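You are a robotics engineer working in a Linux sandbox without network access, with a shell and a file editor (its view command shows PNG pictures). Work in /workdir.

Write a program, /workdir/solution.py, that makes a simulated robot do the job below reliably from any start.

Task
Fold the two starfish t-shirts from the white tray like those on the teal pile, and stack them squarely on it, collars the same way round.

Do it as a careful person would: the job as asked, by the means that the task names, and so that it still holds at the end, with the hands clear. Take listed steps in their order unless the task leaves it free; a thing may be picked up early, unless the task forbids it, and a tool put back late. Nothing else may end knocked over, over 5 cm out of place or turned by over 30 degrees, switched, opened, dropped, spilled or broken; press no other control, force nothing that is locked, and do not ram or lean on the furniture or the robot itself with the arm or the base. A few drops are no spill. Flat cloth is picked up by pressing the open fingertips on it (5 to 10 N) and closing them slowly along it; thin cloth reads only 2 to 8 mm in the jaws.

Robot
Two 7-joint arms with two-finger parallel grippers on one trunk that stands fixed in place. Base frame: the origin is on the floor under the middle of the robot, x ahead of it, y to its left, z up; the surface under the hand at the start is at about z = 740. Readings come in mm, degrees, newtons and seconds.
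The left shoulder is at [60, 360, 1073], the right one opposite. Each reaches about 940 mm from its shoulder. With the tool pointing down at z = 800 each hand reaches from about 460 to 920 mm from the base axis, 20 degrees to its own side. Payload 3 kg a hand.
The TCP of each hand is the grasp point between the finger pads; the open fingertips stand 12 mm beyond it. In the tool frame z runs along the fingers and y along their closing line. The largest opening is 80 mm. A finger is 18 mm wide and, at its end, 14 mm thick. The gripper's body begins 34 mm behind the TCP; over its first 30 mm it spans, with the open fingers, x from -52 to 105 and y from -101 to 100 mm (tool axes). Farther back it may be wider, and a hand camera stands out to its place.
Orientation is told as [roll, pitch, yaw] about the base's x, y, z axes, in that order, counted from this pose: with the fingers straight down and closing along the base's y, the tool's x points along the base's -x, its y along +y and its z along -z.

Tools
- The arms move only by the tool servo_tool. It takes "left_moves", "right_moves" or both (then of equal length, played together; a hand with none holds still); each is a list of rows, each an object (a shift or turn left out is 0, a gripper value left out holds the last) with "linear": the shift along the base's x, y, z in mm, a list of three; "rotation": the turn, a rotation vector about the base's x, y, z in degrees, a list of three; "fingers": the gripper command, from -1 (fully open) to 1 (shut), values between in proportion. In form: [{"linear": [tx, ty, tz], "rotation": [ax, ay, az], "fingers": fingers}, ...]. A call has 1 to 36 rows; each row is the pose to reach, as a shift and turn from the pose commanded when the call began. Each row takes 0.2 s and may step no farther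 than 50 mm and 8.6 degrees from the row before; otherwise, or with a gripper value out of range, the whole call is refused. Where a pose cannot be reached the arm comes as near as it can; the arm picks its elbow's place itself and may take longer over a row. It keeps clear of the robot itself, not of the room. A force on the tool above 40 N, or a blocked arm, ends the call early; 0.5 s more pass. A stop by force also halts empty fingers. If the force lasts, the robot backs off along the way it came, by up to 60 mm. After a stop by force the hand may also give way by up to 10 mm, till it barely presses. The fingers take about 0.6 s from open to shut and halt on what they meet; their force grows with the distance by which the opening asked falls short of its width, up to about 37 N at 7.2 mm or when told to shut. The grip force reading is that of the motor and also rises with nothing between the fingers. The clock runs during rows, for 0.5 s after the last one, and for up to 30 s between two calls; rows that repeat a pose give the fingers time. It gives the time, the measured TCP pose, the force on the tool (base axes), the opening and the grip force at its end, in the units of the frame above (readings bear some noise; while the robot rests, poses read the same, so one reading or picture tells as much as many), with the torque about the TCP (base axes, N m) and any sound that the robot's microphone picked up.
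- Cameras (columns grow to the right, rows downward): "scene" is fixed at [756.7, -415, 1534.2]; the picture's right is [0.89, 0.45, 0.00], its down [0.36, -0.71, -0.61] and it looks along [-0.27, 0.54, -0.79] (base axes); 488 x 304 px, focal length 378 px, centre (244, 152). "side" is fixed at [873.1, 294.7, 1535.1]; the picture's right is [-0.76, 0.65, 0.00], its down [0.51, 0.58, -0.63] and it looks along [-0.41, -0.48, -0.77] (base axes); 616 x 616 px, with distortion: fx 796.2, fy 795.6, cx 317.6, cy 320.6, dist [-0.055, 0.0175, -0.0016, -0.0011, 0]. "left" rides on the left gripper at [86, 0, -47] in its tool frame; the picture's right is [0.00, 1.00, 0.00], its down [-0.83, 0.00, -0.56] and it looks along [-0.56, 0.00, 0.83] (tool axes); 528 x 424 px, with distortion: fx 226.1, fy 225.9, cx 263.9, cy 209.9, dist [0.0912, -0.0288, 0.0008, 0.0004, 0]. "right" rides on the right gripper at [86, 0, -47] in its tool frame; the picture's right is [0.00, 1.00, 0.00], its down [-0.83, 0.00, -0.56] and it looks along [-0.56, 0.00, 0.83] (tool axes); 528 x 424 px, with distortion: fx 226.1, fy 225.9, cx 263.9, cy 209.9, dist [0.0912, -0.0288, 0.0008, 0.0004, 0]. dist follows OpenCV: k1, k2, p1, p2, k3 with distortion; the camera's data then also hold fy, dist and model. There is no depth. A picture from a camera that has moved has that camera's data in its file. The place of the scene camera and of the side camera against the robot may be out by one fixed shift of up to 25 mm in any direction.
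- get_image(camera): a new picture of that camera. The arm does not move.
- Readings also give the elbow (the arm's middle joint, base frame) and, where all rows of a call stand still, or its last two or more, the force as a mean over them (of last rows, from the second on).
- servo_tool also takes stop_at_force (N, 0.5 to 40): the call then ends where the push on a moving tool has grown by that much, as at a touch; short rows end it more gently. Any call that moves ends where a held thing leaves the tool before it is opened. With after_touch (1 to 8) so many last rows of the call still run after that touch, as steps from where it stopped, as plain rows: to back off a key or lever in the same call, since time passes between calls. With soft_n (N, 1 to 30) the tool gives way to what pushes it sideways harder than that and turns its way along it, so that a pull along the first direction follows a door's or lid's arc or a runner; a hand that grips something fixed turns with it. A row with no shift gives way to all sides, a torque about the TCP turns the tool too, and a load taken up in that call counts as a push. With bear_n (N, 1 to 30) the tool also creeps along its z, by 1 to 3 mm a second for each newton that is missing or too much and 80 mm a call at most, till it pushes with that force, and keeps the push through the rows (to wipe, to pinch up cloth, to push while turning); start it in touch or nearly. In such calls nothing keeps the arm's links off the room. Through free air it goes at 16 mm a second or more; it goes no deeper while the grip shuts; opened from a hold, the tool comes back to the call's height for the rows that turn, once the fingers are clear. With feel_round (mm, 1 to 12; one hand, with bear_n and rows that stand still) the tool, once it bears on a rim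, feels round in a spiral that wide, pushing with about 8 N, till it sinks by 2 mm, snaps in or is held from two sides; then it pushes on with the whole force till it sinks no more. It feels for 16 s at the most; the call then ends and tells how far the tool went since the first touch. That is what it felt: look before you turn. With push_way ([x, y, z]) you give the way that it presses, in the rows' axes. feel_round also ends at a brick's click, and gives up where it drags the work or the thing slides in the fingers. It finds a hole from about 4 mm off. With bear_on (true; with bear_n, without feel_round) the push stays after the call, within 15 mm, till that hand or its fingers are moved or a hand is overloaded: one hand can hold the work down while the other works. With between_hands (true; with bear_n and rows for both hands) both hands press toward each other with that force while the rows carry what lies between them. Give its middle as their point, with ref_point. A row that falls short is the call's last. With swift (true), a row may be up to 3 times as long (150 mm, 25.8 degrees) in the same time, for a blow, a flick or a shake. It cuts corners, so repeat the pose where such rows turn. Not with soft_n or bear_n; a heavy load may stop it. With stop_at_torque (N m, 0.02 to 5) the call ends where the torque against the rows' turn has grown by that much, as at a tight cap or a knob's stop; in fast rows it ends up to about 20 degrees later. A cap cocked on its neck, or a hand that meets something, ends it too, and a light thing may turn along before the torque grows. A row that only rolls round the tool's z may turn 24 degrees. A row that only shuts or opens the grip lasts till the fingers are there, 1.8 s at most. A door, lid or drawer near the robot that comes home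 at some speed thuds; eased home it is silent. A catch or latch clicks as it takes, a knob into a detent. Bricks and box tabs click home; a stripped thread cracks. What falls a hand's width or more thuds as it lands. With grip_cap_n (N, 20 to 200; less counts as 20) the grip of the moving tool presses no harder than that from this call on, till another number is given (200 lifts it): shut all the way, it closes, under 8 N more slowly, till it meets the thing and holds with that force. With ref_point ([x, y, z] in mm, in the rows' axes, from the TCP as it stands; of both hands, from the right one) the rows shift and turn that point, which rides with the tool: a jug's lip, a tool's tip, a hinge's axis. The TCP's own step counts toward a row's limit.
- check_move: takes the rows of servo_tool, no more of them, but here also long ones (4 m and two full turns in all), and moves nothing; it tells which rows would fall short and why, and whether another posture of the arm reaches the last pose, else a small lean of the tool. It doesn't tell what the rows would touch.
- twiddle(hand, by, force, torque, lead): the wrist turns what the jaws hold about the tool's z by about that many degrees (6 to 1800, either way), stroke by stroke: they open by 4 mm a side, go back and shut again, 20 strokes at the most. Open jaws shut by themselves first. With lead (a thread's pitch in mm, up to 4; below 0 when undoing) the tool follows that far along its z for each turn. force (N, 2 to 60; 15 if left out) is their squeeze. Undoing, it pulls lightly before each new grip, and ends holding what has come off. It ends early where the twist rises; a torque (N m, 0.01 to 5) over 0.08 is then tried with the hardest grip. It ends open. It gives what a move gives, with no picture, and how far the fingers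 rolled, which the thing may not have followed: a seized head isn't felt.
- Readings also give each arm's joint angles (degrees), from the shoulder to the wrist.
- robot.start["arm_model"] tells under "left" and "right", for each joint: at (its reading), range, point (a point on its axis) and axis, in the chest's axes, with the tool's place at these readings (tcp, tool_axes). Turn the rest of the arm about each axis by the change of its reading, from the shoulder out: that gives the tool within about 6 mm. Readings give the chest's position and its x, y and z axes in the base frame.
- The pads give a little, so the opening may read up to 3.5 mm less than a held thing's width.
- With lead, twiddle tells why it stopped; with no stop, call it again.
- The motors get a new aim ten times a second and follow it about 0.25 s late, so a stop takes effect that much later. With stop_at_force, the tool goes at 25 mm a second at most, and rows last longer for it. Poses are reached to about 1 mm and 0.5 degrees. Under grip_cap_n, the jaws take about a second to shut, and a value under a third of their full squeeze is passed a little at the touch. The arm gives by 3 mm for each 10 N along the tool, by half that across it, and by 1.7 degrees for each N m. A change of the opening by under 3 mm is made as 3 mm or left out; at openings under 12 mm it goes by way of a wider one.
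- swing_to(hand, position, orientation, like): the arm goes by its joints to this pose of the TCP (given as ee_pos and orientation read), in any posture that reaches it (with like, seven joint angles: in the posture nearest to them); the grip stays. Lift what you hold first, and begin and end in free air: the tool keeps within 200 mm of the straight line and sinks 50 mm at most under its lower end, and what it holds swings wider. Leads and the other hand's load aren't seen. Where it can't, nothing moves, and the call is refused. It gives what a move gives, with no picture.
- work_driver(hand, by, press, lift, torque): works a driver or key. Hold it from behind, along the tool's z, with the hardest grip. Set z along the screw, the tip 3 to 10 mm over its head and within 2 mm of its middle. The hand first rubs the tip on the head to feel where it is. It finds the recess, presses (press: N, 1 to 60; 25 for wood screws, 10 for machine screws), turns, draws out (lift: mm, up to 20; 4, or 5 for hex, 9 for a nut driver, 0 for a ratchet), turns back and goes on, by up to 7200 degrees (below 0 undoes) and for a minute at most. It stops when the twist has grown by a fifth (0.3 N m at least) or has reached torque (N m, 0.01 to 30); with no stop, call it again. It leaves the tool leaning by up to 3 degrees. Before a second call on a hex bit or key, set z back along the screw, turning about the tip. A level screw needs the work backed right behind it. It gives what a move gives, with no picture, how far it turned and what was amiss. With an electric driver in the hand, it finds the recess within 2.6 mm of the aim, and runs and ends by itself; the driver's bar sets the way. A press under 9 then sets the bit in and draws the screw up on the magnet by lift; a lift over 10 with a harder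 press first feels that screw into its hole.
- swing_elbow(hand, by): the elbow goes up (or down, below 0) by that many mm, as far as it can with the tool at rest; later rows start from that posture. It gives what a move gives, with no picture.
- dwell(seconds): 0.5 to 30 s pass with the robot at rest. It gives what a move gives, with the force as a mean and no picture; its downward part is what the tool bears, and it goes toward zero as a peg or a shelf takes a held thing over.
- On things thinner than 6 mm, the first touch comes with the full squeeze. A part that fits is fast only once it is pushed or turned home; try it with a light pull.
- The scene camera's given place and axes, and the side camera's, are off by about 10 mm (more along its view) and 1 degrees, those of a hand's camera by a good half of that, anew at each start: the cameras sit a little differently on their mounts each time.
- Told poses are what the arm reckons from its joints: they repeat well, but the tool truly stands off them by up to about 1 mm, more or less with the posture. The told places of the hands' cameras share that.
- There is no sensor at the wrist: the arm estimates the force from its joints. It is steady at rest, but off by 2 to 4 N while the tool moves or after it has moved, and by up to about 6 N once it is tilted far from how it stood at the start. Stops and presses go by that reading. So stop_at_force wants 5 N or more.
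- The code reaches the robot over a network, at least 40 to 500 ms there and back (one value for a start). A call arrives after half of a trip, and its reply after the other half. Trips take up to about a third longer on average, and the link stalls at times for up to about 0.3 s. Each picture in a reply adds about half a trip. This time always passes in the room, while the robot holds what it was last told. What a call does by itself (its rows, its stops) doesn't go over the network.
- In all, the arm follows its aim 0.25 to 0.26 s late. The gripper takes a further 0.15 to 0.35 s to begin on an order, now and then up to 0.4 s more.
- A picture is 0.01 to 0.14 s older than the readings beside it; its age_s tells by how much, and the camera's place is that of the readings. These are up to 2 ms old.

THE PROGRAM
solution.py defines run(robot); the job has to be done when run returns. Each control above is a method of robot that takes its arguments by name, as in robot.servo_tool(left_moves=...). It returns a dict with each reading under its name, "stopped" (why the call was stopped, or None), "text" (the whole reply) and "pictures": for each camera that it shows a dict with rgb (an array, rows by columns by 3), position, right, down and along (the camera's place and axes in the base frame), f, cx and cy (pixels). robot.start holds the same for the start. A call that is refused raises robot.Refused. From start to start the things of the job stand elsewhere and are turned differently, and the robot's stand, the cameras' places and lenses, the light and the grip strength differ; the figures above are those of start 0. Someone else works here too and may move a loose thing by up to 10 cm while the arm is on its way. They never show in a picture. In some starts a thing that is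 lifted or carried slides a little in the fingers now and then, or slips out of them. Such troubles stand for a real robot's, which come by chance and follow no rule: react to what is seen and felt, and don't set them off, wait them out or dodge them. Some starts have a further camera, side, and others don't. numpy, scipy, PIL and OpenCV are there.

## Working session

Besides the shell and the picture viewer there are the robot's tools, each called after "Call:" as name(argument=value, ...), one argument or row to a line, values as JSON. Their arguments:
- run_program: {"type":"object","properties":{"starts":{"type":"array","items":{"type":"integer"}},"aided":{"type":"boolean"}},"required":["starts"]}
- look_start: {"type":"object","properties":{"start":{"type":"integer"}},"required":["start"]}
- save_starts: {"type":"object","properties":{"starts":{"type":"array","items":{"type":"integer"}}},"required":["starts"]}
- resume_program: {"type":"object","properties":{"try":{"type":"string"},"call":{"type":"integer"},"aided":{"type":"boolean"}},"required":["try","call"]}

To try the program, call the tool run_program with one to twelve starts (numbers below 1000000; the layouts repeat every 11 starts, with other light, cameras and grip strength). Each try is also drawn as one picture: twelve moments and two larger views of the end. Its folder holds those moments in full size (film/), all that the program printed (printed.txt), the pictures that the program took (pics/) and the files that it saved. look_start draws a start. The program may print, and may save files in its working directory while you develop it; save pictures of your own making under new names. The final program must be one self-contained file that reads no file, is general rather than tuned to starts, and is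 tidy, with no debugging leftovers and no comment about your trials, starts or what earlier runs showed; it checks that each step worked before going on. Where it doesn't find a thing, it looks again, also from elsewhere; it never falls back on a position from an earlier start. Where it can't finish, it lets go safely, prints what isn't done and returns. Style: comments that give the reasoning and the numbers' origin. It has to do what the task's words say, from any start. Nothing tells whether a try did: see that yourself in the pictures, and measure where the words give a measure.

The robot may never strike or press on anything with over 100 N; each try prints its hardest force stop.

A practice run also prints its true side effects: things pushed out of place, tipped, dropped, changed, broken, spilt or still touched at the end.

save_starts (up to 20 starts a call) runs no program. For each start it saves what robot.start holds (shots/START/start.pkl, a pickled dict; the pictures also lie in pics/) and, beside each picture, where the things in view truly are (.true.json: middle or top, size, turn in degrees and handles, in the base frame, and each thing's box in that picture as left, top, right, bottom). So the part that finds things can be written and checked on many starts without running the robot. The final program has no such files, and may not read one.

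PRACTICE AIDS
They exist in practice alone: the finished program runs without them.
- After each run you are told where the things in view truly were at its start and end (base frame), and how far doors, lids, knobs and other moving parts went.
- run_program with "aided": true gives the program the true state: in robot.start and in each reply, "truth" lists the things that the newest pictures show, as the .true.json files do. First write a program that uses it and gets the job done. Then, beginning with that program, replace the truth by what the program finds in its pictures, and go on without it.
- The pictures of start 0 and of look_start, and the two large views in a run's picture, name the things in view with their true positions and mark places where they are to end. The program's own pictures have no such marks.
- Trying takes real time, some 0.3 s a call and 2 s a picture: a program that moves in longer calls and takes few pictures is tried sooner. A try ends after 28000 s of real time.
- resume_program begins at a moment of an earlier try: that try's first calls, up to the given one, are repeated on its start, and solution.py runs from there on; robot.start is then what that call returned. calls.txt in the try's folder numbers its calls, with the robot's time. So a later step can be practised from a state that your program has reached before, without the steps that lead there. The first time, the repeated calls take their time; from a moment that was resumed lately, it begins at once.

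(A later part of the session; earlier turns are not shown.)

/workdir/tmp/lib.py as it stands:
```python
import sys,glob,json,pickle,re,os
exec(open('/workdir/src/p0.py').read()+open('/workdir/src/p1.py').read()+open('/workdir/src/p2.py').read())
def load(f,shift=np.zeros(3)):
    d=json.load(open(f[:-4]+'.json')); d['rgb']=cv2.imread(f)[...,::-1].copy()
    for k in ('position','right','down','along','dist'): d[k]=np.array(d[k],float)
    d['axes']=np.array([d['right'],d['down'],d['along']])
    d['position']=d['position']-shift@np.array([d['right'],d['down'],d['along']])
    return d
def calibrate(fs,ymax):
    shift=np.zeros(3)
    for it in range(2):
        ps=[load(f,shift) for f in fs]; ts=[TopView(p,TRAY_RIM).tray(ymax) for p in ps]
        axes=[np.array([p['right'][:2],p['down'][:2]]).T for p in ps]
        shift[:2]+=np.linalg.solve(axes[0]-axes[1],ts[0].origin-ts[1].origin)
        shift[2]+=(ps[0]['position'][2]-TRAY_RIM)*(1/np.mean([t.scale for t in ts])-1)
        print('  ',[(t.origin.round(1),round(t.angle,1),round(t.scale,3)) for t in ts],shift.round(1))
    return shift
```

```bash
cd /workdir; python3 tmp/story.py 032; grep -v "^  T \|CAN" runs/032_start44/log.txt | cut -c1-210 | head -90
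```

```text
44 turn push PILE push <stopped in row 5 (right hand): the force t=313> [10:45c -89] D S dg [14:91c 139] sh [15:96Uc 2] sl [16:97c 80] sh [17:97 -0] FLAT side half turn push <stopped in row 4 (right hand): the force t=578> push PILE <the orange shirt doesn't lie squarely on t=623> <the blue shirt can't be found t=646> tray <the tray isn't where it was slid t=666> tray <the tray isn't where it was slid t=686> tray <the tray isn't where it was slid t=706> <the blue shirt can't be found t=726> t=730

('-5.6 -0.7 -6.8', '43.0', ' 510. -202.') (' 450., -192.', '-11.6')
  1 find_packet/find             n= 4 t=221.9 dt=1.8 real=7 |l [409, 128, 975] F=[0, 0, 1] g=38.0 J=[18, -14, 16, 150, 6, 44, -16] |r [520, -542, 1021] F=[0, -2, 0] g=38.1 J=[-90, -14, 66, 132, 16, 55, -94]
  2 SWING t=224.8 dt=2.9 [521, -541, 1020] [-21, -6, -1, 133, 0, 52, -82] None
  3 find_packet/find             n= 4 t=227.3 dt=2.5 real=2 |l [410, 129, 975] F=[1, 0, 0] g=38.0 J=[18, -14, 16, 150, 6, 44, -16] |r [497, -203, 991] F=[-1, -3, -1] g=80.0 J=[-4, 4, 21, 124, 6, 73, 15]
  VIEW 1 blue area=30 at [ 428. -205.] cut=False open=0.25 top=795.0
  PACKET at [ 424. -206.] ang=-179.4 178x177 fill=0.948 over=1 printed=True
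  5 fold_and_stack/turn_round    n= 5 t=229.7 dt=2.4 real=3 |l [410, 128, 975] F=[0, 0, 0] g=38.0 J=[18, -14, 16, 150, 6, 44, -16] |r [502, -206, 854] F=[0, -1, 0] g=44.0 J=[-7, 15, 25, 135, -4, 43, -70]
  6 _pi/pinch                    n= 2 t=230.8 dt=1.1 real=3 |r [502, -206, 775] F=[0, -2, 0] g=44.0 J=[-5, 27, 22, 134, -13, 33, -64]
  7 _pi/pinch                    n= 7 t=237.8 dt=7.0 real=57 |r [500, -206, 756] F=[0, -2, 7] g=4.2 J=[-4, 30, 20, 134, -14, 30, -63]
  8 fold_and_stack/turn_round    n=35 t=245.5 dt=7.7 real=64 |r [437, -179, 761] F=[0, -2, 1] g=4.1 J=[18, 27, 20, 148, 66, -13, 39]
  9 turn_round/put_down          n= 1 t=247.6 dt=2.1 real=15 |r [437, -179, 761] F=[0, -1, 1] g=44.5 J=[18, 27, 20, 148, 66, -13, 38]
 10 turn_round/put_down          n= 4 t=249.7 dt=2.1 real=12 |r [408, -189, 882] F=[0, -1, 0] g=44.5 J=[-26, 19, 64, 139, 133, -28, -33]
 11 find_packet/find             n= 7 t=251.6 dt=1.9 real=3 |l [410, 128, 975] F=[1, 2, 0] g=38.0 J=[18, -14, 16, 150, 6, 44, -16] |r [440, -290, 921] F=[-1, 0, 0] g=44.5 J=[-38, 12, 53, 132, 163, -33, -119]
     >> ['right hand out of reach, approached as far as the arm can: row 3 (row 3: joint 5, 6 at its end (1 is at the shoulder); short by 56.0 mm and 19.0 degrees)']
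 12 SWING t=256.4 dt=4.8 [520, -542, 1020] [-28, -6, 6, 133, 1, 52, -82] None
 13 find_packet/find             n= 4 t=258.1 dt=1.7 real=2 |l [410, 128, 976] F=[-1, 1, 1] g=38.0 J=[18, -14, 16, 149, 5, 45, -15] |r [582, -149, 991] F=[-1, -3, -2] g=79.5 J=[3, 21, 19, 102, 1, 80, 22]
  VIEW 2 blue area=32 at [ 509. -158.] cut=False open=0.27 top=774.0
  PACKET at [ 510. -157.] ang=18.5 176x190 fill=0.960 over=-0 printed=True
 15 find_packet/find             n= 7 t=261.5 dt=3.4 real=4 |l [411, 129, 974] F=[0, 1, 1] g=38.0 J=[18, -14, 16, 150, 6, 44, -16] |r [514, -856, 1010] F=[-1, -2, -2] g=79.5 J=[-36, 37, -10, 74, -9, 86, -44]
  VIEW 3 teal area=30 at [ 478. -885.] cut=False None
  PACKET at [ 479. -885.] ang=15.7 171x186 fill=0.942 over=1 printed=True
 17 fold_and_stack/slide_pile    n= 6 t=264.1 dt=2.6 real=3 |l [410, 127, 975] F=[0, 1, 0] g=38.0 J=[18, -14, 16, 149, 6, 44, -16] |r [509, -998, 929] F=[0, -1, -1] g=79.5 J=[-60, 54, 10, 57, -9, 70, -157]
  VIEW 4 teal area=29 at [ 481. -893.] cut=False None
 19 fold_and_stack/slide_pile    n= 4 t=266.2 dt=2.1 real=2 |r [512, -996, 756] F=[-1, -1, 0] g=79.5 J=[-59, 70, 9, 53, -10, 57, -156]
 20 fold_and_stack/slide_pile    n=25 t=272.8 dt=6.6 real=13 |r [448, -472, 753] F=[1, -1, 0] g=79.5 J=[-24, 23, 4, 152, -16, 6, -94]
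 21 fold_and_stack/slide_pile    n= 5 t=274.6 dt=1.8 real=2 |r [449, -496, 929] F=[0, -1, -1] g=79.5 J=[-34, -10, 16, 153, 4, 36, -112]
 22 find_packet/find             n= 5 t=277.1 dt=2.5 real=3 |l [410, 127, 975] F=[2, 0, 1] g=38.0 J=[18, -14, 16, 150, 5, 44, -15] |r [513, -372, 1010] F=[0, -3, -1] g=79.5 J=[-31, 1, 30, 124, -1, 77, -1]
  VIEW 5 teal area=30 at [ 452. -375.] cut=False None
  PACKET at [ 453. -374.] ang=2.3 168x185 fill=0.950 over=2 printed=True
 24 find_packet/find             n= 3 t=279.0 dt=1.9 real=2 |l [410, 128, 975] F=[0, 0, 1] g=38.0 J=[18, -14, 16, 149, 6, 44, -16] |r [572, -156, 990] F=[1, -4, -2] g=79.5 J=[-13, 21, 36, 105, -4, 79, 25]
  VIEW 6 blue area=32 at [ 509. -157.] cut=False open=0.27 top=774.0
  PACKET at [ 510. -157.] ang=18.6 176x190 fill=0.965 over=0 printed=True
 27 lay_on_pile/pinch_for        n= 6 t=282.0 dt=3.0 real=3 |l [408, -121, 835] F=[0, 1, 0] g=44.0 J=[36, 27, 16, 127, -9, 14, -12] |r [451, -246, 836] F=[0, -2, 0] g=43.5 J=[-45, 12, 56, 153, 11, 22, -109]
 28 _pi/pinch                    n= 2 t=283.1 dt=1.1 real=4 |l [409, -122, 770] F=[0, 1, 0] g=44.0 J=[40, 36, 12, 124, -12, 8, -11] |r [450, -247, 769] F=[0, -2, 0] g=43.5 J=[-29, 25, 36, 151, -4, 12, -99]
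 29 _pi/pinch                    n= 7 t=286.1 dt=3.0 real=27 |l [410, -125, 762] F=[0, 2, 6] g=6.2 J=[40, 38, 11, 123, -12, 7, -11] |r [450, -244, 762] F=[0, -2, 6] g=4.6 J=[-26, 26, 34, 151, -5, 10, -98]
 30 fold_and_stack/lay_on_pile   n=16 t=290.3 dt=4.2 real=41 |l [562, -304, 982] F=[0, 0, 0] g=6.0 J=[40, 56, 23, 52, -12, 60, -32] |r [566, -436, 982] F=[0, 0, -2] g=4.5 J=[-54, 3, 42, 129, 14, 53, -114]
 31 fold_and_stack/lay_on_pile   n= 9 t=292.9 dt=2.6 real=24 |l [367, -311, 806] F=[2, 2, 2] g=6.0 J=[48, 51, 20, 90, -17, 29, -15] |r [372, -443, 807] F=[0, -1, 1] g=4.5 J=[-60, 6, 43, 164, 31, 19, -139]
 32 lay_on_pile/put_down         n= 1 t=294.3 dt=1.4 real=15 |l [366, -312, 806] F=[-1, 1, 1] g=40.0 J=[48, 51, 20, 90, -17, 29, -15] |r [372, -444, 806] F=[-1, -1, 1] g=40.4 J=[-60, 6, 43, 164, 31, 19, -139]
 33 lay_on_pile/put_down         n= 3 t=295.8 dt=1.5 real=11 |l [345, -312, 905] F=[0, 0, -1] g=40.0 J=[46, 39, 23, 94, -14, 36, -14] |r [351, -444, 906] F=[-1, -1, -2] g=40.5 J=[-57, -27, 41, 167, 42, 48, -144
 34 find_packet/find             n= 5 t=298.5 dt=2.7 real=4 |l [411, 126, 974] F=[0, 0, 0] g=40.0 J=[19, -14, 15, 149, 5, 44, -15] |r [515, -376, 1032] F=[0, -1, -2] g=80.0 J=[-96, -35, 85, 121, 27, 87, -27]
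  VIEW 7 blue area=34 at [ 449. -375.] cut=False open=0.28 top=812.0
  PACKET at [ 449. -375.] ang=0.7 184x192 fill=0.962 over=2 printed=True
  OFFSET 9 local [-0. -4.] dang=-1.6
STEP True
 36 find_packet/find             n= 4 t=301.3 dt=2.8 real=3 |l [410, 130, 975] F=[0, -1, 0] g=40.0 J=[19, -14, 15, 150, 5, 44, -16] |r [520, -542, 1020] F=[0, -2, 0] g=80.0 J=[-92, -15, 68, 132, 17, 54, -94]
 37 SWING t=305.0 dt=3.7 [520, -542, 1020] [-21, -6, -1, 133, 0, 52, -82] None
 38 find_packet/find             n= 4 t=306.6 dt=1.6 real=2 |l [410, 128, 975] F=[2, 1, 1] g=40.0 J=[19, -14, 15, 150, 5, 44, -15] |r [514, -374, 1031] F=[0, -4, -1] g=80.0 J=[-13, 0, 11, 122, -1, 80, -1]
  VIEW 8 blue area=34 at [ 448. -375.] cut=False open=0.28 top=812.0
  PACKET at [ 449. -375.] ang=0.6 184x192 fill=0.961 over=3 printed=True
 40 fold_and_stack/slide_pile    n= 5 t=309.6 dt=3.0 real=3 |l [410, 128, 975] F=[1, 0, 0] g=40.0 J=[19, -14, 15, 149, 5, 44, -15] |r [448, -254, 930] F=[1, -1, 1] g=80.0 J=[1, -6, 22, 148, -27, 51, -50]
  VIEW 9 blue area=29 at [ 447. -363.] cut=True open=0.28 top=812.0
 42 fold_and_stack/slide_pile    n= 4 t=311.6 dt=2.0 real=3 |r [448, -254, 774] F=[2, -2, 1] g=80.0 J=[2, 21, 16, 144, -56, 37, -23]
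 43 fold_and_stack/slide_pile    n=13 t=313.3 dt=1.7 real=17 |r [454, -333, 776] F=[1, -2, 0] g=80.0 J=[-3, 19, 10, 147, -60, 33, -27]
     >> ['stops so far: 1, the hardest at 40 N', 'stopped in row 5 (right hand): the force on the tool passed its limit at 40 N (the readings are from after the stop); the commanded pose is now the measured one
Setback: stopped in row 5 (right hand): the force on the tool passed its limit at 40 N (the readings are from after the stop); the commanded pose is now the measured one
 44 _mine/let_go                 n= 1 t=314.7 dt=1.4 real=11 |l [410, 128, 975] F=[2, 0, 1] g=40.0 J=[19, -14, 15, 149, 5, 44, -15] |r [454, -332, 775] F=[2, -2, 1] g=40.0 J=[-3, 19, 10, 147, -61, 33, -27]
     >> ['stops so far: 1, the hardest at 40 N']
 45 let_go/lift                  n= 4 t=316.4 dt=1.7 real=3 |l [410, 128, 975] F=[0, 0, 2] g=40.0 J=[19, -14, 15, 149, 5, 44, -15] |r [454, -332, 930] F=[1, -1, -1] g=40.0 J=[-4, -9, 15, 152, -31, 46, -55]
     >> ['stops so far: 1, the hardest at 40 N']
 46 spread/find                  n= 7 t=318.8 dt=2.4 real=3 |l [410, 128, 975] F=[0, 0, 1] g=40.0 J=[19, -14, 15, 149, 5, 44, -15] |r [779, -292, 1143] F=[-1, -2, -1] g=80.0 J=[0, 38, 8, 53, -3, 92, 7]
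     >> ['stops so far: 1, the hardest at 40 N']
  VIEW 10 orange area=23 at [ 891. -346.] cut=False open=0.19 top=848.0
  LIE ov=0.454 s=0.93 up=False at [ 967. -340.] ang=-89 fold=0,-0 {'shoulder': (0, 0), 'hem': (0, 0), 'sleeve': (0, 0)}
 48 draw_out/find                n= 1 t=321.4 dt=2.6 real=3 |l [410, 128, 975] F=[2, 0, 2] g=40.0 J=[19, -14, 15, 149, 5, 44, -15] |r [782, -349, 1145] F=[1, -2, 0] g=80.0 J=[-3, 37, 7, 54, -4, 91, 2]
     >> ['stops so far: 1, the hardest at 40 N']
  VIEW 11 orange area=18 at [ 872. -344.] cut=False open=0.19 top=848.0
 50 shake_out/draw_out           n=10 t=324.8 dt=3.4 real=4 |l [410, 128, 975] F=[1, 0, 1] g=40.0 J=[19, -14, 15, 150, 5, 44, -15] |r [862, -320, 909] F=[0, -1, 0] g=40.0 J=[-12, 61, 29, 52, -27, 67, -171]
     >> ['stops so far: 1, the hardest at 40 N']
 51 shake_out/draw_out           n= 2 t=325.9 dt=1.1 real=6 |r [862, -320, 826] F=[-1, -1, 2] g=40.0 J=[-11, 68, 27, 52, -28, 60, -170]
     >> ['stops so far: 1, the hardest at 40 N']
 52 shake_out/draw_out           n= 1 t=331.6 dt=5.7 real=46 |r [862, -320, 826] F=[0, -2, 2] g=0.0 J=[-11, 68, 27, 52, -28, 60, -170]
     >> ['stops so far: 1, the hardest at 40 N']
 53 shake_out/draw_out           n= 1 t=333.2 dt=1.6 real=11 |r [862, -320, 826] F=[0, -2, 2] g=40.0 J=[-11, 68, 27, 52, -28, 60, -170]
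     >> ['stops so far: 1, the hardest at 40 N']
 54 shake_out/draw_out           n= 1 t=334.3 dt=1.1 real=10 |r [862, -320, 801] F=[-1, -2, 0] g=40.0 J=[-10, 70, 26, 52, -29, 58, -170]
     >> ['stops so far: 1, the hardest at 40 N']
 55 shake_out/draw_out           n= 1 t=337.0 dt=2.7 real=25 |r [862, -320, 802] F=[0, -2, 0] g=3.6 J=[-10, 70, 26, 52, -29, 58, -169]
     >> ['stops so far: 1, the hardest at 40 N']
 56 shake_out/draw_out           n=33 t=344.4 dt=7.4 real=92 |r [513, -433, 802] F=[3, 3, 16] g=3.4 J=[-24, 18, 13, 145, -14, 17, -44]
     >> ['stops so far: 1, the hardest at 40 N']
 57 draw_out/put_down            n= 1 t=347.3 dt=2.9 real=45 |r [515, -434, 804] F=[1, -1, 1] g=49.7 J=[-24, 18, 13, 144, -14, 18, -44]
     >> ['stops so far: 1, the hardest at 40 N']
 58 draw_out/put_down            n= 3 t=348.6 dt=1.3 real=19 |r [510, -473, 905] F=[0, -1, -1] g=49.8 J=[-31, 2, 17, 144, -2, 34, -58]
     >> ['stops so far: 1, the hardest at 40 N']
 59 shake_out/find               n= 4 t=350.2 dt=1.6 real=10 |l [410, 128, 975] F=[1, 2, 0] g=40.0 J=[19, -14, 15, 150, 5, 44, -15] |r [572, -201, 1144] F=[0, -4, -1] g=79.8 J=[-12, 11, 30, 93, 1, 98, 19]
     >> ['stops so far: 1, the hardest at 40 N']
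  VIEW 12 orange area=36 at [ 496. -325.] cut=False open=0.31 top=820.0
 61 spread/shake_out             n= 7 t=353.1 dt=2.9 real=3 |l [434, -228, 834] F=[1, 0, 1] g=30.0 J=[35, 47, 28, 90, -26, 50, -97] |r [520, -543, 1020] F=[-1, -1, 0] g=79.8 J=[-29, -5, 8, 133, 1, 53, -83]
     >> ['stops so far: 1, the hardest at 40 N']
 62 _pi/pinch                    n= 2 t=354.3 dt=1.2 real=4 |l [435, -229, 765] F=[1, 1, 0] g=30.0 J=[37, 54, 24, 87, -29, 45, -95]
```

View /workdir/runs/032_start44/film.png

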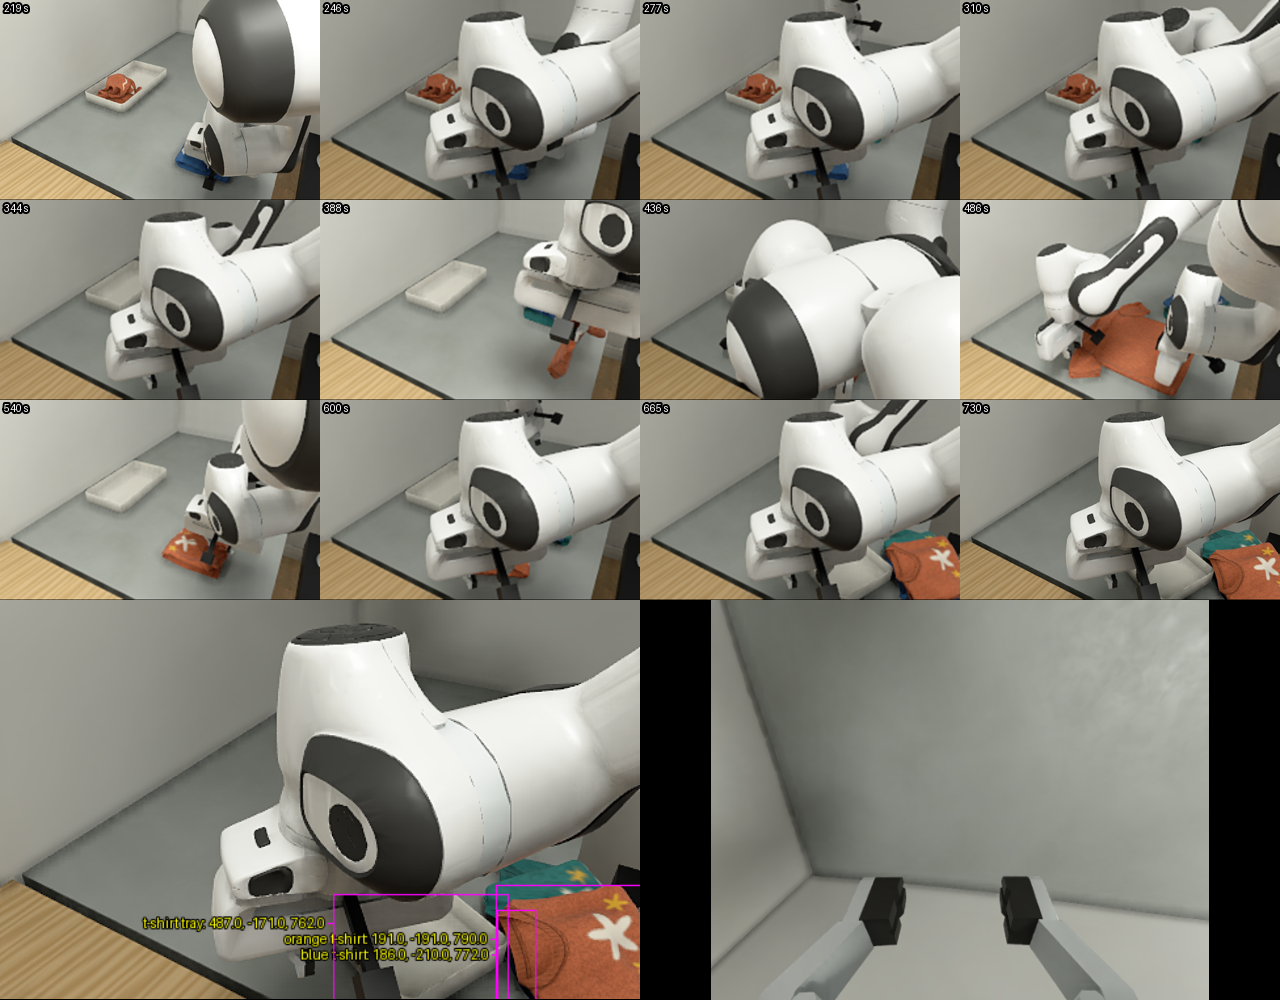

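```bash
cd /workdir; grep -v "CAN\|stops so far: ., the hardest at 40 N'\]" runs/032_start44/log.txt | awk '/t=5[2-9][0-9]\.|t=6[0-3][0-9]\./{f=1} f' | cut -c1-200 | sed 's/|l \[4[01][0-9], 1[23][0-9], 97[0-9]\][^|]*//' | head -100; grep -h "slide_pile" runs/029*/log.txt runs/030*/log.txt | cut -c1-150 | sed 's/|l [^|]*//'
```

```text
127 fold_side/fold_over          n= 8 t=521.4 dt=2.4 real=21 |l [384, -254, 762] F=[0, 0, 4] g=3.5 J=[58, 50, 5, 92, -16, 37, 74] |r [640, -202, 764] F=[-1, -2, 1] g=3.1 J=[12, 40, 2, 109, 0, 37, 14]
128 fold_over/put_down           n= 1 t=522.7 dt=1.3 real=10 |l [384, -253, 762] F=[1, 1, 1] g=29.5 J=[58, 50, 5, 92, -16, 37, 74] |r [641, -202, 762] F=[0, -2, 1] g=30.0 J=[12, 40, 2, 109, 0, 37, 14]
129 fold_over/put_down           n= 3 t=524.0 dt=1.3 real=7 |l [385, -238, 846] F=[1, 0, 2] g=29.5 J=[57, 38, 6, 98, -14, 42, 73] |r [640, -187, 847] F=[1, -2, -1] g=30.1 J=[13, 30, 3, 110, 0, 46, 16]
130 fold/find                    n= 4 t=525.9 dt=1.9 real=2 |r [572, -202, 1145] F=[0, -2, -2] g=80.0 J=[11, 10, 4, 92, 5, 99, 15]
  T blue t-shirt [433.0, -482.0, 791.0] [[499.0, -478.0, 796.0], [505.0, -544.0, 791.0], [466.0, -483.0, 799.0], [440.0, -491.0, 793.0]] [529.0, -495.0, 781.0] 811.0
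  VIEW 19 orange area=58 at [ 546. -207.] cut=False open=0.5 top=779.0
  BODY True [ 364. -203.] -1.7 [[-72, -79, -81, -80, -76, -77, -77], [76, 80, 79, 80, 82, 81, 79]] top 372
133 fold_over/pinch_for          n= 5 t=529.1 dt=3.2 real=2 |l [722, -149, 834] F=[0, 0, -1] g=37.5 J=[29, 66, 12, 54, 2, 46, -60] |r [702, -277, 834] F=[-2, -1, 0] g=38.1 J=[-7, 36, 13, 106, 10, 38, 
134 _pi/pinch                    n= 2 t=530.4 dt=1.3 real=4 |l [722, -150, 775] F=[-1, 1, -1] g=37.5 J=[29, 72, 13, 53, 2, 38, -62] |r [702, -276, 768] F=[0, -1, -1] g=38.1 J=[-7, 44, 13, 104, 9, 32, 
135 _pi/pinch                    n= 7 t=533.5 dt=3.1 real=21 |l [725, -155, 760] F=[0, 3, 5] g=1.9 J=[30, 77, 13, 46, 1, 40, -62] |r [703, -273, 758] F=[0, -2, 7] g=3.3 J=[-7, 46, 13, 103, 9, 32, -94]
136 fold_in_half/fold_over       n=12 t=536.8 dt=3.3 real=28 |l [398, -138, 773] F=[0, 1, 1] g=1.9 J=[39, 37, 15, 122, 0, 12, -42] |r [410, -266, 772] F=[-1, -1, 1] g=3.3 J=[-20, 19, 36, 158, 47, 3, -
137 fold_over/put_down           n= 1 t=538.2 dt=1.4 real=10 |l [398, -138, 773] F=[0, 1, 1] g=37.8 J=[39, 37, 15, 122, 0, 12, -42] |r [409, -266, 772] F=[0, -1, 0] g=38.2 J=[-20, 19, 36, 158, 47, 3, 
138 fold_over/put_down           n= 3 t=539.5 dt=1.3 real=10 |l [384, -138, 857] F=[1, 1, 1] g=38.0 J=[39, 24, 17, 126, 5, 19, -42] |r [394, -266, 857] F=[1, -1, -1] g=38.3 J=[-22, -7, 40, 164, 48, 24
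139 find_packet/find             n= 5 t=541.5 dt=2.0 real=8 |r [498, -202, 991] F=[-1, -3, -2] g=79.6 J=[-32, 5, 50, 124, 3, 73, 
  T blue t-shirt [433.0, -482.0, 791.0] [[499.0, -478.0, 796.0], [505.0, -544.0, 791.0], [466.0, -483.0, 799.0], [440.0, -491.0, 793.0]] [529.0, -495.0, 781.0] 811.0
  T teal [436.0, -460.0, 750.0] -100.0
  T teal [421.0, -508.0, 770.0] -105.0
  VIEW 20 orange area=30 at [ 465. -205.] cut=False open=0.26 top=791.0
  PACKET at [ 464. -207.] ang=179.1 170x183 fill=0.954 over=-0 printed=True
141 fold_and_stack/turn_round    n= 5 t=543.6 dt=2.1 real=2 |r [545, -207, 855] F=[0, -2, 0] g=43.6 J=[-36, 31, 53, 126, -28, 51, 
142 _pi/pinch                    n= 2 t=544.9 dt=1.3 real=4 |r [546, -209, 775] F=[0, -2, -1] g=43.6 J=[-29, 40, 43, 124, -36, 43, -49]
143 _pi/pinch                    n= 7 t=548.5 dt=3.6 real=26 |r [542, -209, 756] F=[0, -2, 6] g=4.0 J=[-27, 42, 40, 124, -38, 41, -48]
144 fold_and_stack/turn_round    n=35 t=556.2 dt=7.7 real=78 |r [437, -180, 762] F=[0, -2, 2] g=3.6 J=[22, 24, 10, 154, 30, -12, 71]
145 turn_round/put_down          n= 1 t=558.1 dt=1.9 real=24 |r [436, -179, 762] F=[0, -2, 0] g=44.5 J=[23, 24, 10, 154, 30, -12, 71]
146 turn_round/put_down          n= 4 t=560.3 dt=2.2 real=15 |r [409, -189, 882] F=[-1, -1, 0] g=44.5 J=[63, -8, -44, 164, -30, 10, 118]
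147 find_packet/find             n= 4 t=563.0 dt=2.7 real=4 |r [582, -150, 990] F=[0, -1, 0] g=80.0 J=[59, 26, -45, 101, 23, 84, 5
  T blue t-shirt [433.0, -482.0, 791.0] [[499.0, -478.0, 796.0], [505.0, -544.0, 791.0], [466.0, -483.0, 799.0], [440.0, -491.0, 793.0]] [529.0, -495.0, 781.0] 811.0
  T teal [436.0, -460.0, 750.0] -100.0
  T teal [421.0, -508.0, 770.0] -105.0
  VIEW 21 orange area=29 at [ 504. -159.] cut=False open=0.26 top=787.0
  PACKET at [ 504. -157.] ang=21.8 170x178 fill=0.961 over=-0 printed=True
149 find_packet/find             n= 5 t=566.0 dt=3.0 real=4 |r [514, -668, 1031] F=[-1, -3, -2] g=80.0 J=[23, 24, -61, 105, 8, 80,
  T blue t-shirt [433.0, -482.0, 791.0] [[499.0, -478.0, 796.0], [505.0, -544.0, 791.0], [466.0, -483.0, 799.0], [440.0, -491.0, 793.0]] [529.0, -495.0, 781.0] 811.0
  T teal [421.0, -508.0, 770.0] -105.0
  T teal [436.0, -460.0, 750.0] -100.0
  VIEW 22 blue area=32 at [ 437. -491.] cut=False open=0.28 top=811.0
151 find_packet/find             n= 4 t=568.8 dt=2.8 real=4 |r [519, -542, 1020] F=[0, -1, -1] g=80.0 J=[34, -10, -54, 133, -10, 5
152 SWING t=572.1 dt=3.3 [520, -542, 1020] [-20, -6, -2, 133, 0, 53, -82] None
153 find_packet/find             n= 4 t=573.8 dt=1.7 real=3 |r [499, -492, 1031] F=[0, -4, -2] g=80.0 J=[-18, 0, 3, 122, -6, 79, -
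  T blue t-shirt [433.0, -482.0, 791.0] [[499.0, -478.0, 796.0], [505.0, -544.0, 791.0], [466.0, -483.0, 799.0], [440.0, -491.0, 793.0]] [529.0, -495.0, 781.0] 811.0
  T teal [421.0, -508.0, 770.0] -105.0
  T teal [436.0, -460.0, 750.0] -100.0
  VIEW 23 blue area=33 at [ 436. -487.] cut=False open=0.28 top=811.0
  PACKET at [ 438. -487.] ang=-17.7 180x197 fill=0.928 over=-0 printed=True
155 fold_and_stack/slide_pile    n= 5 t=576.1 dt=2.3 real=3 |r [408, -604, 930] F=[0, -2, 0] g=80.0 J=[-26, -2, -16, 142, 28, 54,
  T blue t-shirt [433.0, -482.0, 791.0] [[499.0, -478.0, 796.0], [505.0, -544.0, 791.0], [466.0, -483.0, 799.0], [440.0, -491.0, 793.0]] [529.0, -495.0, 781.0] 811.0
  T teal [421.0, -508.0, 770.0] -105.0
  T teal [436.0, -460.0, 750.0] -100.0
  VIEW 24 blue area=31 at [ 430. -498.] cut=False open=0.28 top=811.0
157 fold_and_stack/slide_pile    n= 4 t=578.3 dt=2.2 real=15 |r [408, -605, 768] F=[-1, -2, -1] g=80.0 J=[-30, 24, -10, 138, 46, 38, -154]
     >> ['stops so far: 2, the hardest at 40 N', 'stopped in row 4 (right hand): the force on the tool passed its limit at 40 N (the readings are from after the stop); the commanded pose is now the me
Setback: stopped in row 4 (right hand): the force on the tool passed its limit at 40 N (the readings are from after the stop); the commanded pose is now the measured one
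158 _mine/let_go                 n= 1 t=580.6 dt=2.3 real=30 |r [409, -606, 768] F=[0, -1, -1] g=40.7 J=[-29, 24, -10, 138, 46, 39
159 let_go/lift                  n= 4 t=582.2 dt=1.6 real=21 |r [409, -604, 929] F=[-1, -2, -2] g=39.7 J=[-27, -1, -15, 142, 27, 5
160 find_packet/find             n= 5 t=584.5 dt=2.3 real=4 |r [566, -158, 991] F=[0, -2, -2] g=79.8 J=[2, 17, 19, 107, 2, 78, 20]
  T blue t-shirt [434.0, -505.0, 794.0] [[496.0, -498.0, 807.0], [515.0, -557.0, 790.0], [465.0, -506.0, 801.0], [442.0, -509.0, 792.0]] [528.0, -527.0, 790.0] 820.0
  T teal [437.0, -457.0, 750.0] -99.0
  T teal [426.0, -509.0, 770.0] -100.0
  VIEW 25 orange area=29 at [ 504. -159.] cut=False open=0.26 top=787.0
  PACKET at [ 504. -157.] ang=22.0 170x178 fill=0.960 over=1 printed=True
162 find_packet/find             n= 4 t=587.3 dt=2.8 real=4 |r [505, -487, 1031] F=[0, -4, -1] g=79.8 J=[-16, 1, 2, 121, -5, 80, -
  T blue t-shirt [434.0, -505.0, 794.0] [[496.0, -498.0, 807.0], [515.0, -557.0, 790.0], [465.0, -506.0, 801.0], [442.0, -509.0, 792.0]] [528.0, -527.0, 790.0] 820.0
  T teal [426.0, -509.0, 770.0] -100.0
  T teal [437.0, -457.0, 750.0] -99.0
  VIEW 26 blue area=33 at [ 439. -508.] cut=False open=0.28 top=820.0
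  PACKET at [ 441. -510.] ang=-19.3 178x202 fill=0.927 over=0 printed=True
164 fold_and_stack/slide_pile    n= 5 t=590.5 dt=3.2 real=4 |r [407, -628, 930] F=[0, -1, 0] g=79.8 J=[-28, 1, -17, 140, 28, 55, 
  T blue t-shirt [434.0, -505.0, 794.0] [[496.0, -498.0, 807.0], [515.0, -557.0, 790.0], [465.0, -506.0, 801.0], [442.0, -509.0, 792.0]] [528.0, -527.0, 790.0] 820.0
  T teal [426.0, -509.0, 770.0] -100.0
  T teal [437.0, -457.0, 750.0] -99.0
  VIEW 27 blue area=37 at [ 439. -506.] cut=False open=0.28 top=820.0
166 fold_and_stack/slide_pile    n= 4 t=592.6 dt=2.1 real=2 |r [407, -626, 759] F=[0, -1, -1] g=79.8 J=[-35, 26, -7, 136, 46, 38, -155]
167 fold_and_stack/slide_pile    n=13 t=596.0 dt=3.4 real=22 |r [449, -475, 756] F=[-1, -4, -1] g=79.8 J=[-24, 24, 3, 143, 45, 31, -153]
168 fold_and_stack/slide_pile    n= 5 t=597.7 dt=1.7 real=4 |r [450, -500, 930] F=[-1, -2, -2] g=79.8 J=[-25, -3, -3, 144, 28, 54, -137]
169 find_packet/find             n= 6 t=599.7 dt=2.0 real=2 |r [512, -372, 1032] F=[0, -3, -3] g=79.8 J=[-16, -1, 15, 122, 0, 80, 
  T blue t-shirt [440.0, -358.0, 792.0] [[499.0, -329.0, 796.0], [532.0, -389.0, 790.0], [470.0, -352.0, 799.0], [448.0, -363.0, 792.0]] [536.0, -354.0, 782.0] 813.0
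  T teal [431.0, -378.0, 770.0] -83.0
  T teal [429.0, -374.0, 750.0] -87.0
  VIEW 28 blue area=34 at [ 445. -362.] cut=False open=0.29 top=813.0
  PACKET at [ 447. -362.] ang=-1.7 180x201 fill=0.929 over=0 printed=True
171 find_packet/find             n= 3 t=602.2 dt=2.5 real=2 |r [566, -158, 991] F=[0, -2, -2] g=79.8 J=[-2, 18, 24, 107, 1, 78, 21
  T blue t-shirt [440.0, -358.0, 792.0] [[499.0, -329.0, 796.0], [532.0, -389.0, 790.0], [470.0, -352.0, 799.0], [448.0, -363.0, 792.0]] [536.0, -354.0, 782.0] 813.0
  T teal [431.0, -378.0, 770.0] -83.0
  T teal [429.0, -374.0, 750.0] -87.0
  VIEW 29 orange area=29 at [ 504. -159.] cut=False open=0.26 top=787.0
  PACKET at [ 504. -157.] ang=21.9 170x178 fill=0.962 over=0 printed=True
174 lay_on_pile/pinch_for        n= 6 t=605.7 dt=3.5 real=2 |l [406, -126, 836] F=[1, 1, 0] g=43.9 J=[40, 27, 13, 127, -7, 13, -10] |r [455, -246, 833] F=[-1, -2, -2] g=43.7 J=[-28, 10, 41, 152, 18, 2
175 _pi/pinch                    n= 2 t=607.7 dt=2.0 real=12 |l [406, -125, 770] F=[0, 0, 1] g=43.9 J=[43, 36, 9, 124, -9, 7, -9] |r [455, -248, 771] F=[0, -2, 0] g=43.7 J=[-22, 23, 32, 150, 8, 13, -1
176 _pi/pinch                    n= 7 t=610.8 dt=3.1 real=37 |l [408, -128, 761] F=[-1, 2, 7] g=5.0 J=[44, 38, 8, 123, -9, 7, -9] |r [455, -246, 763] F=[0, -3, 5] g=6.0 J=[-20, 25, 30, 150, 7, 12, -11
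177 fold_and_stack/lay_on_pile   n=16 t=615.5 dt=4.7 real=38 |l [563, -296, 1005] F=[0, 0, 0] g=4.8 J=[40, 54, 21, 53, -9, 62, -36] |r [563, -428, 1004] F=[-1, 0, -1] g=6.0 J=[-38, -1, 26, 130, 17, 55
178 fold_and_stack/lay_on_pile   n= 9 t=618.9 dt=3.4 real=39 |l [368, -297, 827] F=[0, 1, 1] g=4.8 J=[47, 46, 19, 94, -14, 29, -20] |r [367, -429, 827] F=[0, 0, 1] g=6.0 J=[-34, -2, 22, 166, 39, 24, -
179 lay_on_pile/put_down         n= 1 t=620.2 dt=1.3 real=17 |l [368, -297, 826] F=[1, 1, 0] g=39.8 J=[47, 46, 19, 94, -14, 30, -20] |r [367, -429, 826] F=[0, 0, 1] g=40.0 J=[-34, -2, 22, 166, 39, 23,
180 lay_on_pile/put_down         n= 3 t=621.5 dt=1.3 real=12 |l [348, -297, 925] F=[1, 0, 0] g=39.8 J=[46, 35, 23, 98, -11, 37, -19] |r [346, -430, 926] F=[0, -1, -2] g=40.0 J=[-39, -28, 23, 167, 30, 
181 find_packet/find             n= 5 t=623.4 dt=1.9 real=2 |r [514, -362, 1055] F=[0, -3, -2] g=80.0 J=[-67, -4, 66, 120, 3, 83
  T orange t-shirt [439.0, -367.0, 813.0] [[522.0, -331.0, 804.0], [526.0, -397.0, 807.0], [431.0, -373.0, 817.0], [505.0, -342.0, 804.0]] [532.0, -396.0, 808.0] 838.0
  T blue t-shirt [438.0, -357.0, 790.0] [[497.0, -328.0, 792.0], [531.0, -390.0, 789.0], [468.0, -353.0, 797.0], [447.0, -363.0, 792.0]] [534.0, -354.0, 780.0] 806.0
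  T teal [431.0, -378.0, 770.0] -83.0
  T teal [429.0, -374.0, 750.0] -87.0
  VIEW 30 orange area=31 at [ 443. -365.] cut=False open=0.27 top=838.0
  PACKET at [ 440. -364.] ang=2.3 178x179 fill=0.961 over=6 printed=True
 17 fold_and_stack/slide_pile    n= 6 t=264.1 dt=2.6 real=3 |r [510, -998, 930]
 18 fold_and_stack/slide_pile    n= 4 t=266.4 dt=2.3 real=3 |r [509, -998, 754] F=[-1, -1, 1] g=79.6 J=[-60, 71, 9, 52, -10, 58, -157]
 19 fold_and_stack/slide_pile    n=25 t=272.3 dt=5.9 real=11 |r [450, -472, 755] F=[0, -2, 0] g=79.6 J=[-25, 22, 5, 152, -16, 6, -94]
 20 fold_and_stack/slide_pile    n= 5 t=274.8 dt=2.5 real=3 |r [451, -495, 929] F=[0, -2, 0] g=79.6 J=[-35, -9, 17, 153, 4, 36, -112]
 41 _do/slide_pile               n= 5 t=309.7 dt=2.8 real=3 |r [450, -252, 930]
 42 _do/slide_pile               n= 4 t=311.3 dt=1.6 real=3 |r [449, -252, 758] F=[1, -1, 3] g=80.0 J=[-96, -41, 130, 146, 26, 23, 100]
 43 _do/slide_pile               n=13 t=314.6 dt=3.3 real=47 |r [450, -567, 757] F=[0, 0, 1] g=80.0 J=[-150, -39, 139, 149, 21, -2, 66]
 44 _do/slide_pile               n= 5 t=316.5 dt=1.9 real=6 |r [451, -541, 930] F=[0, -1, -1] g=80.0 J=[-93, -32, 81, 155, 17, 26, 62]
 51 _do/slide_pile               n= 5 t=327.2 dt=2.9 real=3 |r [452, -787, 930
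 52 _do/slide_pile               n= 4 t=328.8 dt=1.6 real=4 |r [453, -788, 758] F=[-2, -1, 0] g=80.0 J=[-54, 44, 2, 101, 17, 56, -152]
 53 _do/slide_pile               n=13 t=332.1 dt=3.3 real=44 |r [450, -475, 756] F=[-1, -4, -2] g=80.0 J=[-41, 25, 19, 144, 34, 27, -146]
 54 _do/slide_pile               n= 5 t=333.9 dt=1.8 real=6 |r [449, -500, 930] F=[0, -2, -3] g=80.0 J=[-43, -3, 16, 144, 28, 55, -137]
 59 _do/slide_pile               n= 5 t=340.4 dt=2.4 real=2 |r [438, -255, 929]
 60 _do/slide_pile               n= 4 t=341.9 dt=1.5 real=2 |r [437, -252, 758] F=[1, -1, 1] g=80.0 J=[-93, -41, 129, 147, 29, 24, 99]
 61 _do/slide_pile               n=25 t=346.8 dt=4.9 real=44 |r [441, -565, 757] F=[1, -2, 1] g=80.0 J=[-117, -72, 120, 142, 96, 33, 14]
```

```bash
cd /workdir; grep OFFSET runs/032_start44/log.txt; python3 tmp/zoom.py 4 0.9 runs/032_start44/v0{01,02,07,20,21,29,30,28}.png; cat tmp/zoom.py
```

```text
  OFFSET 9 local [-0. -4.] dang=-1.6
  OFFSET 24 local [ -1. -11.] dang=2.5
import sys,pickle
exec(open('/workdir/tmp/lib.py').read())
def topimg(f,cell=1.0,half=250,z=745,cx=None):
    d=pickle.load(open(f,'rb')); pic=d['pic']
    p=TopView(pic,z).patch(d['colour'],*d['args'])
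    c=p.middle
    x,y=np.meshgrid(np.arange(c[0]+half*0.9,c[0]-half*0.9,-cell),np.arange(c[1]+half,c[1]-half,-cell),indexing='ij')
    px=project(pic,np.stack([x,y,np.full_like(x,z)],-1))
    im=cv2.remap(pic['rgb'],px,None,cv2.INTER_CUBIC)[...,::-1].copy()
    im=np.clip(im.astype(float)*(150/np.median(im[:20])),0,255).astype(np.uint8)
    o=next((o for o in d['truth'] or [] if o['name'].startswith(d['colour']+' t-')),None)
    cv2.putText(im,f.split('/')[-2][-7:]+' '+f[-7:-4]+(f" open={o['lies_open']} top={o['top_z']}" if o else ''),(3,14),0,.45,(0,255,255),1)
    return im
if __name__=='__main__':
    cols=int(sys.argv[1]); cell=float(sys.argv[2])
    ims=[topimg(f.replace('.png','.pkl'),cell) for f in sys.argv[3:]]
    ims+= [np.zeros_like(ims[0])]*(-len(ims)%cols)
    h=min(i.shape[0] for i in ims); w=min(i.shape[1] for i in ims)
    cv2.imwrite('/workdir/tmp/a.png',np.vstack([np.hstack([i[:h,:w] for i in ims[k:k+cols]]) for k in range(0,len(ims),cols)]))
```

View /workdir/tmp/a.png

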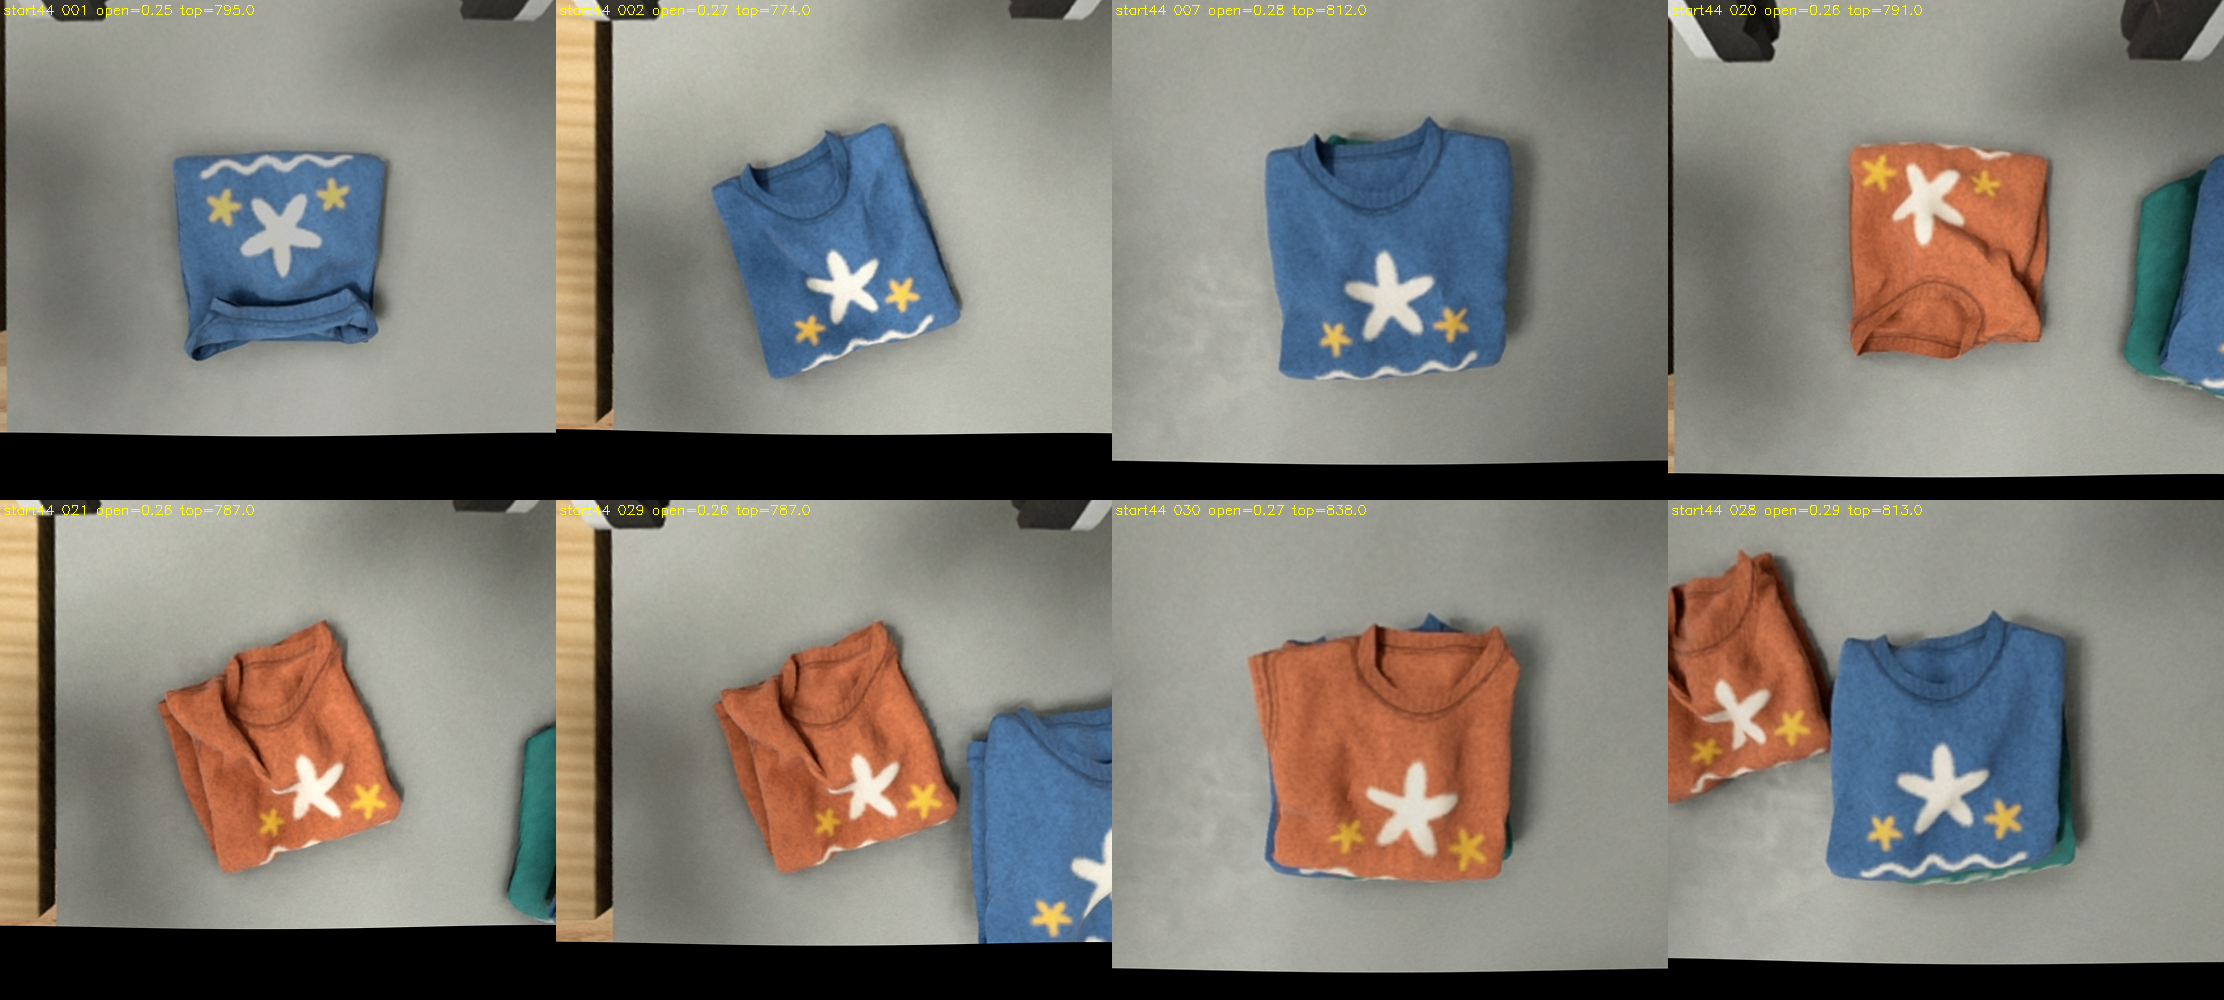

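```bash
cd /workdir; grep -n "BODY\|FLAT\|fold_side\|fold_over" runs/032_start44/log.txt | cut -c1-220 | sed 's/J=[^]]*]//g'; sed -i 's/half=250/half=float(__import__("os").environ.get("HALF",250))/' tmp/zoom.py; HALF=290 python3 tmp/zoom.py 3 1.0 runs/032_start44/v0{17,18,19}.png
```

```text
215:  FLAT True ov=0.974 s=0.976 at [ 564. -208.] ang=-0 [5, 3, 6, 4, 3, 5] [3, 10]
216:  BODY True [ 364. -205.] -0.4 [[-143, -142, -142, -142, -195, -221, -167], [143, 142, 142, 142, 195, 225, 155]] top 368
218:111 fold_over/pinch_for          n= 4 t=486.0 dt=4.1 real=4 |l [380, -75, 835] F=[1, 0, 1] g=30.4  |r [642, -2, 836] F=[0, 0, -1] g=30.1 
232:118 fold_side/fold_over          n= 8 t=502.9 dt=2.4 real=14 |l [379, -156, 763] F=[1, 0, 2] g=3.6  |r [639, -215, 761] F=[0, -1, 0] g=2.3 
234:119 fold_over/put_down           n= 1 t=504.2 dt=1.3 real=7 |l [379, -155, 763] F=[1, 0, 1] g=29.6  |r [639, -215, 761] F=[0, -2, -1] g=30.2 
236:120 fold_over/put_down           n= 3 t=505.5 dt=1.3 real=6 |l [380, -171, 848] F=[1, 0, 0] g=29.6  |r [638, -230, 845] F=[0, -2, -1] g=30.2 
242:  BODY True [ 366. -199.] 0.6 [[-135, -136, -135, -133, -180, -210, -163], [77, 80, 78, 77, 76, 74, 71]] top 373
244:124 fold_over/pinch_for          n= 5 t=511.1 dt=3.3 real=3 |l [386, -321, 835] F=[1, 0, 0] g=29.6  |r [644, -386, 836] F=[0, -2, -1] g=29.8 
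250:127 fold_side/fold_over          n= 8 t=521.4 dt=2.4 real=21 |l [384, -254, 762] F=[0, 0, 4] g=3.5  |r [640, -202, 764] F=[-1, -2, 1] g=3.1 
252:128 fold_over/put_down           n= 1 t=522.7 dt=1.3 real=10 |l [384, -253, 762] F=[1, 1, 1] g=29.5  |r [641, -202, 762] F=[0, -2, 1] g=30.0 
254:129 fold_over/put_down           n= 3 t=524.0 dt=1.3 real=7 |l [385, -238, 846] F=[1, 0, 2] g=29.5  |r [640, -187, 847] F=[1, -2, -1] g=30.1 
260:  BODY True [ 364. -203.] -1.7 [[-72, -79, -81, -80, -76, -77, -77], [76, 80, 79, 80, 82, 81, 79]] top 372
262:133 fold_over/pinch_for          n= 5 t=529.1 dt=3.2 real=2 |l [722, -149, 834] F=[0, 0, -1] g=37.5  |r [702, -277, 834] F=[-2, -1, 0] g=38.1 
268:136 fold_in_half/fold_over       n=12 t=536.8 dt=3.3 real=28 |l [398, -138, 773] F=[0, 1, 1] g=1.9  |r [410, -266, 772] F=[-1, -1, 1] g=3.3 
270:137 fold_over/put_down           n= 1 t=538.2 dt=1.4 real=10 |l [398, -138, 773] F=[0, 1, 1] g=37.8  |r [409, -266, 772] F=[0, -1, 0] g=38.2 
272:138 fold_over/put_down           n= 3 t=539.5 dt=1.3 real=10 |l [384, -138, 857] F=[1, 1, 1] g=38.0  |r [394, -266, 857] F=[1, -1, -1] g=38.3 
```

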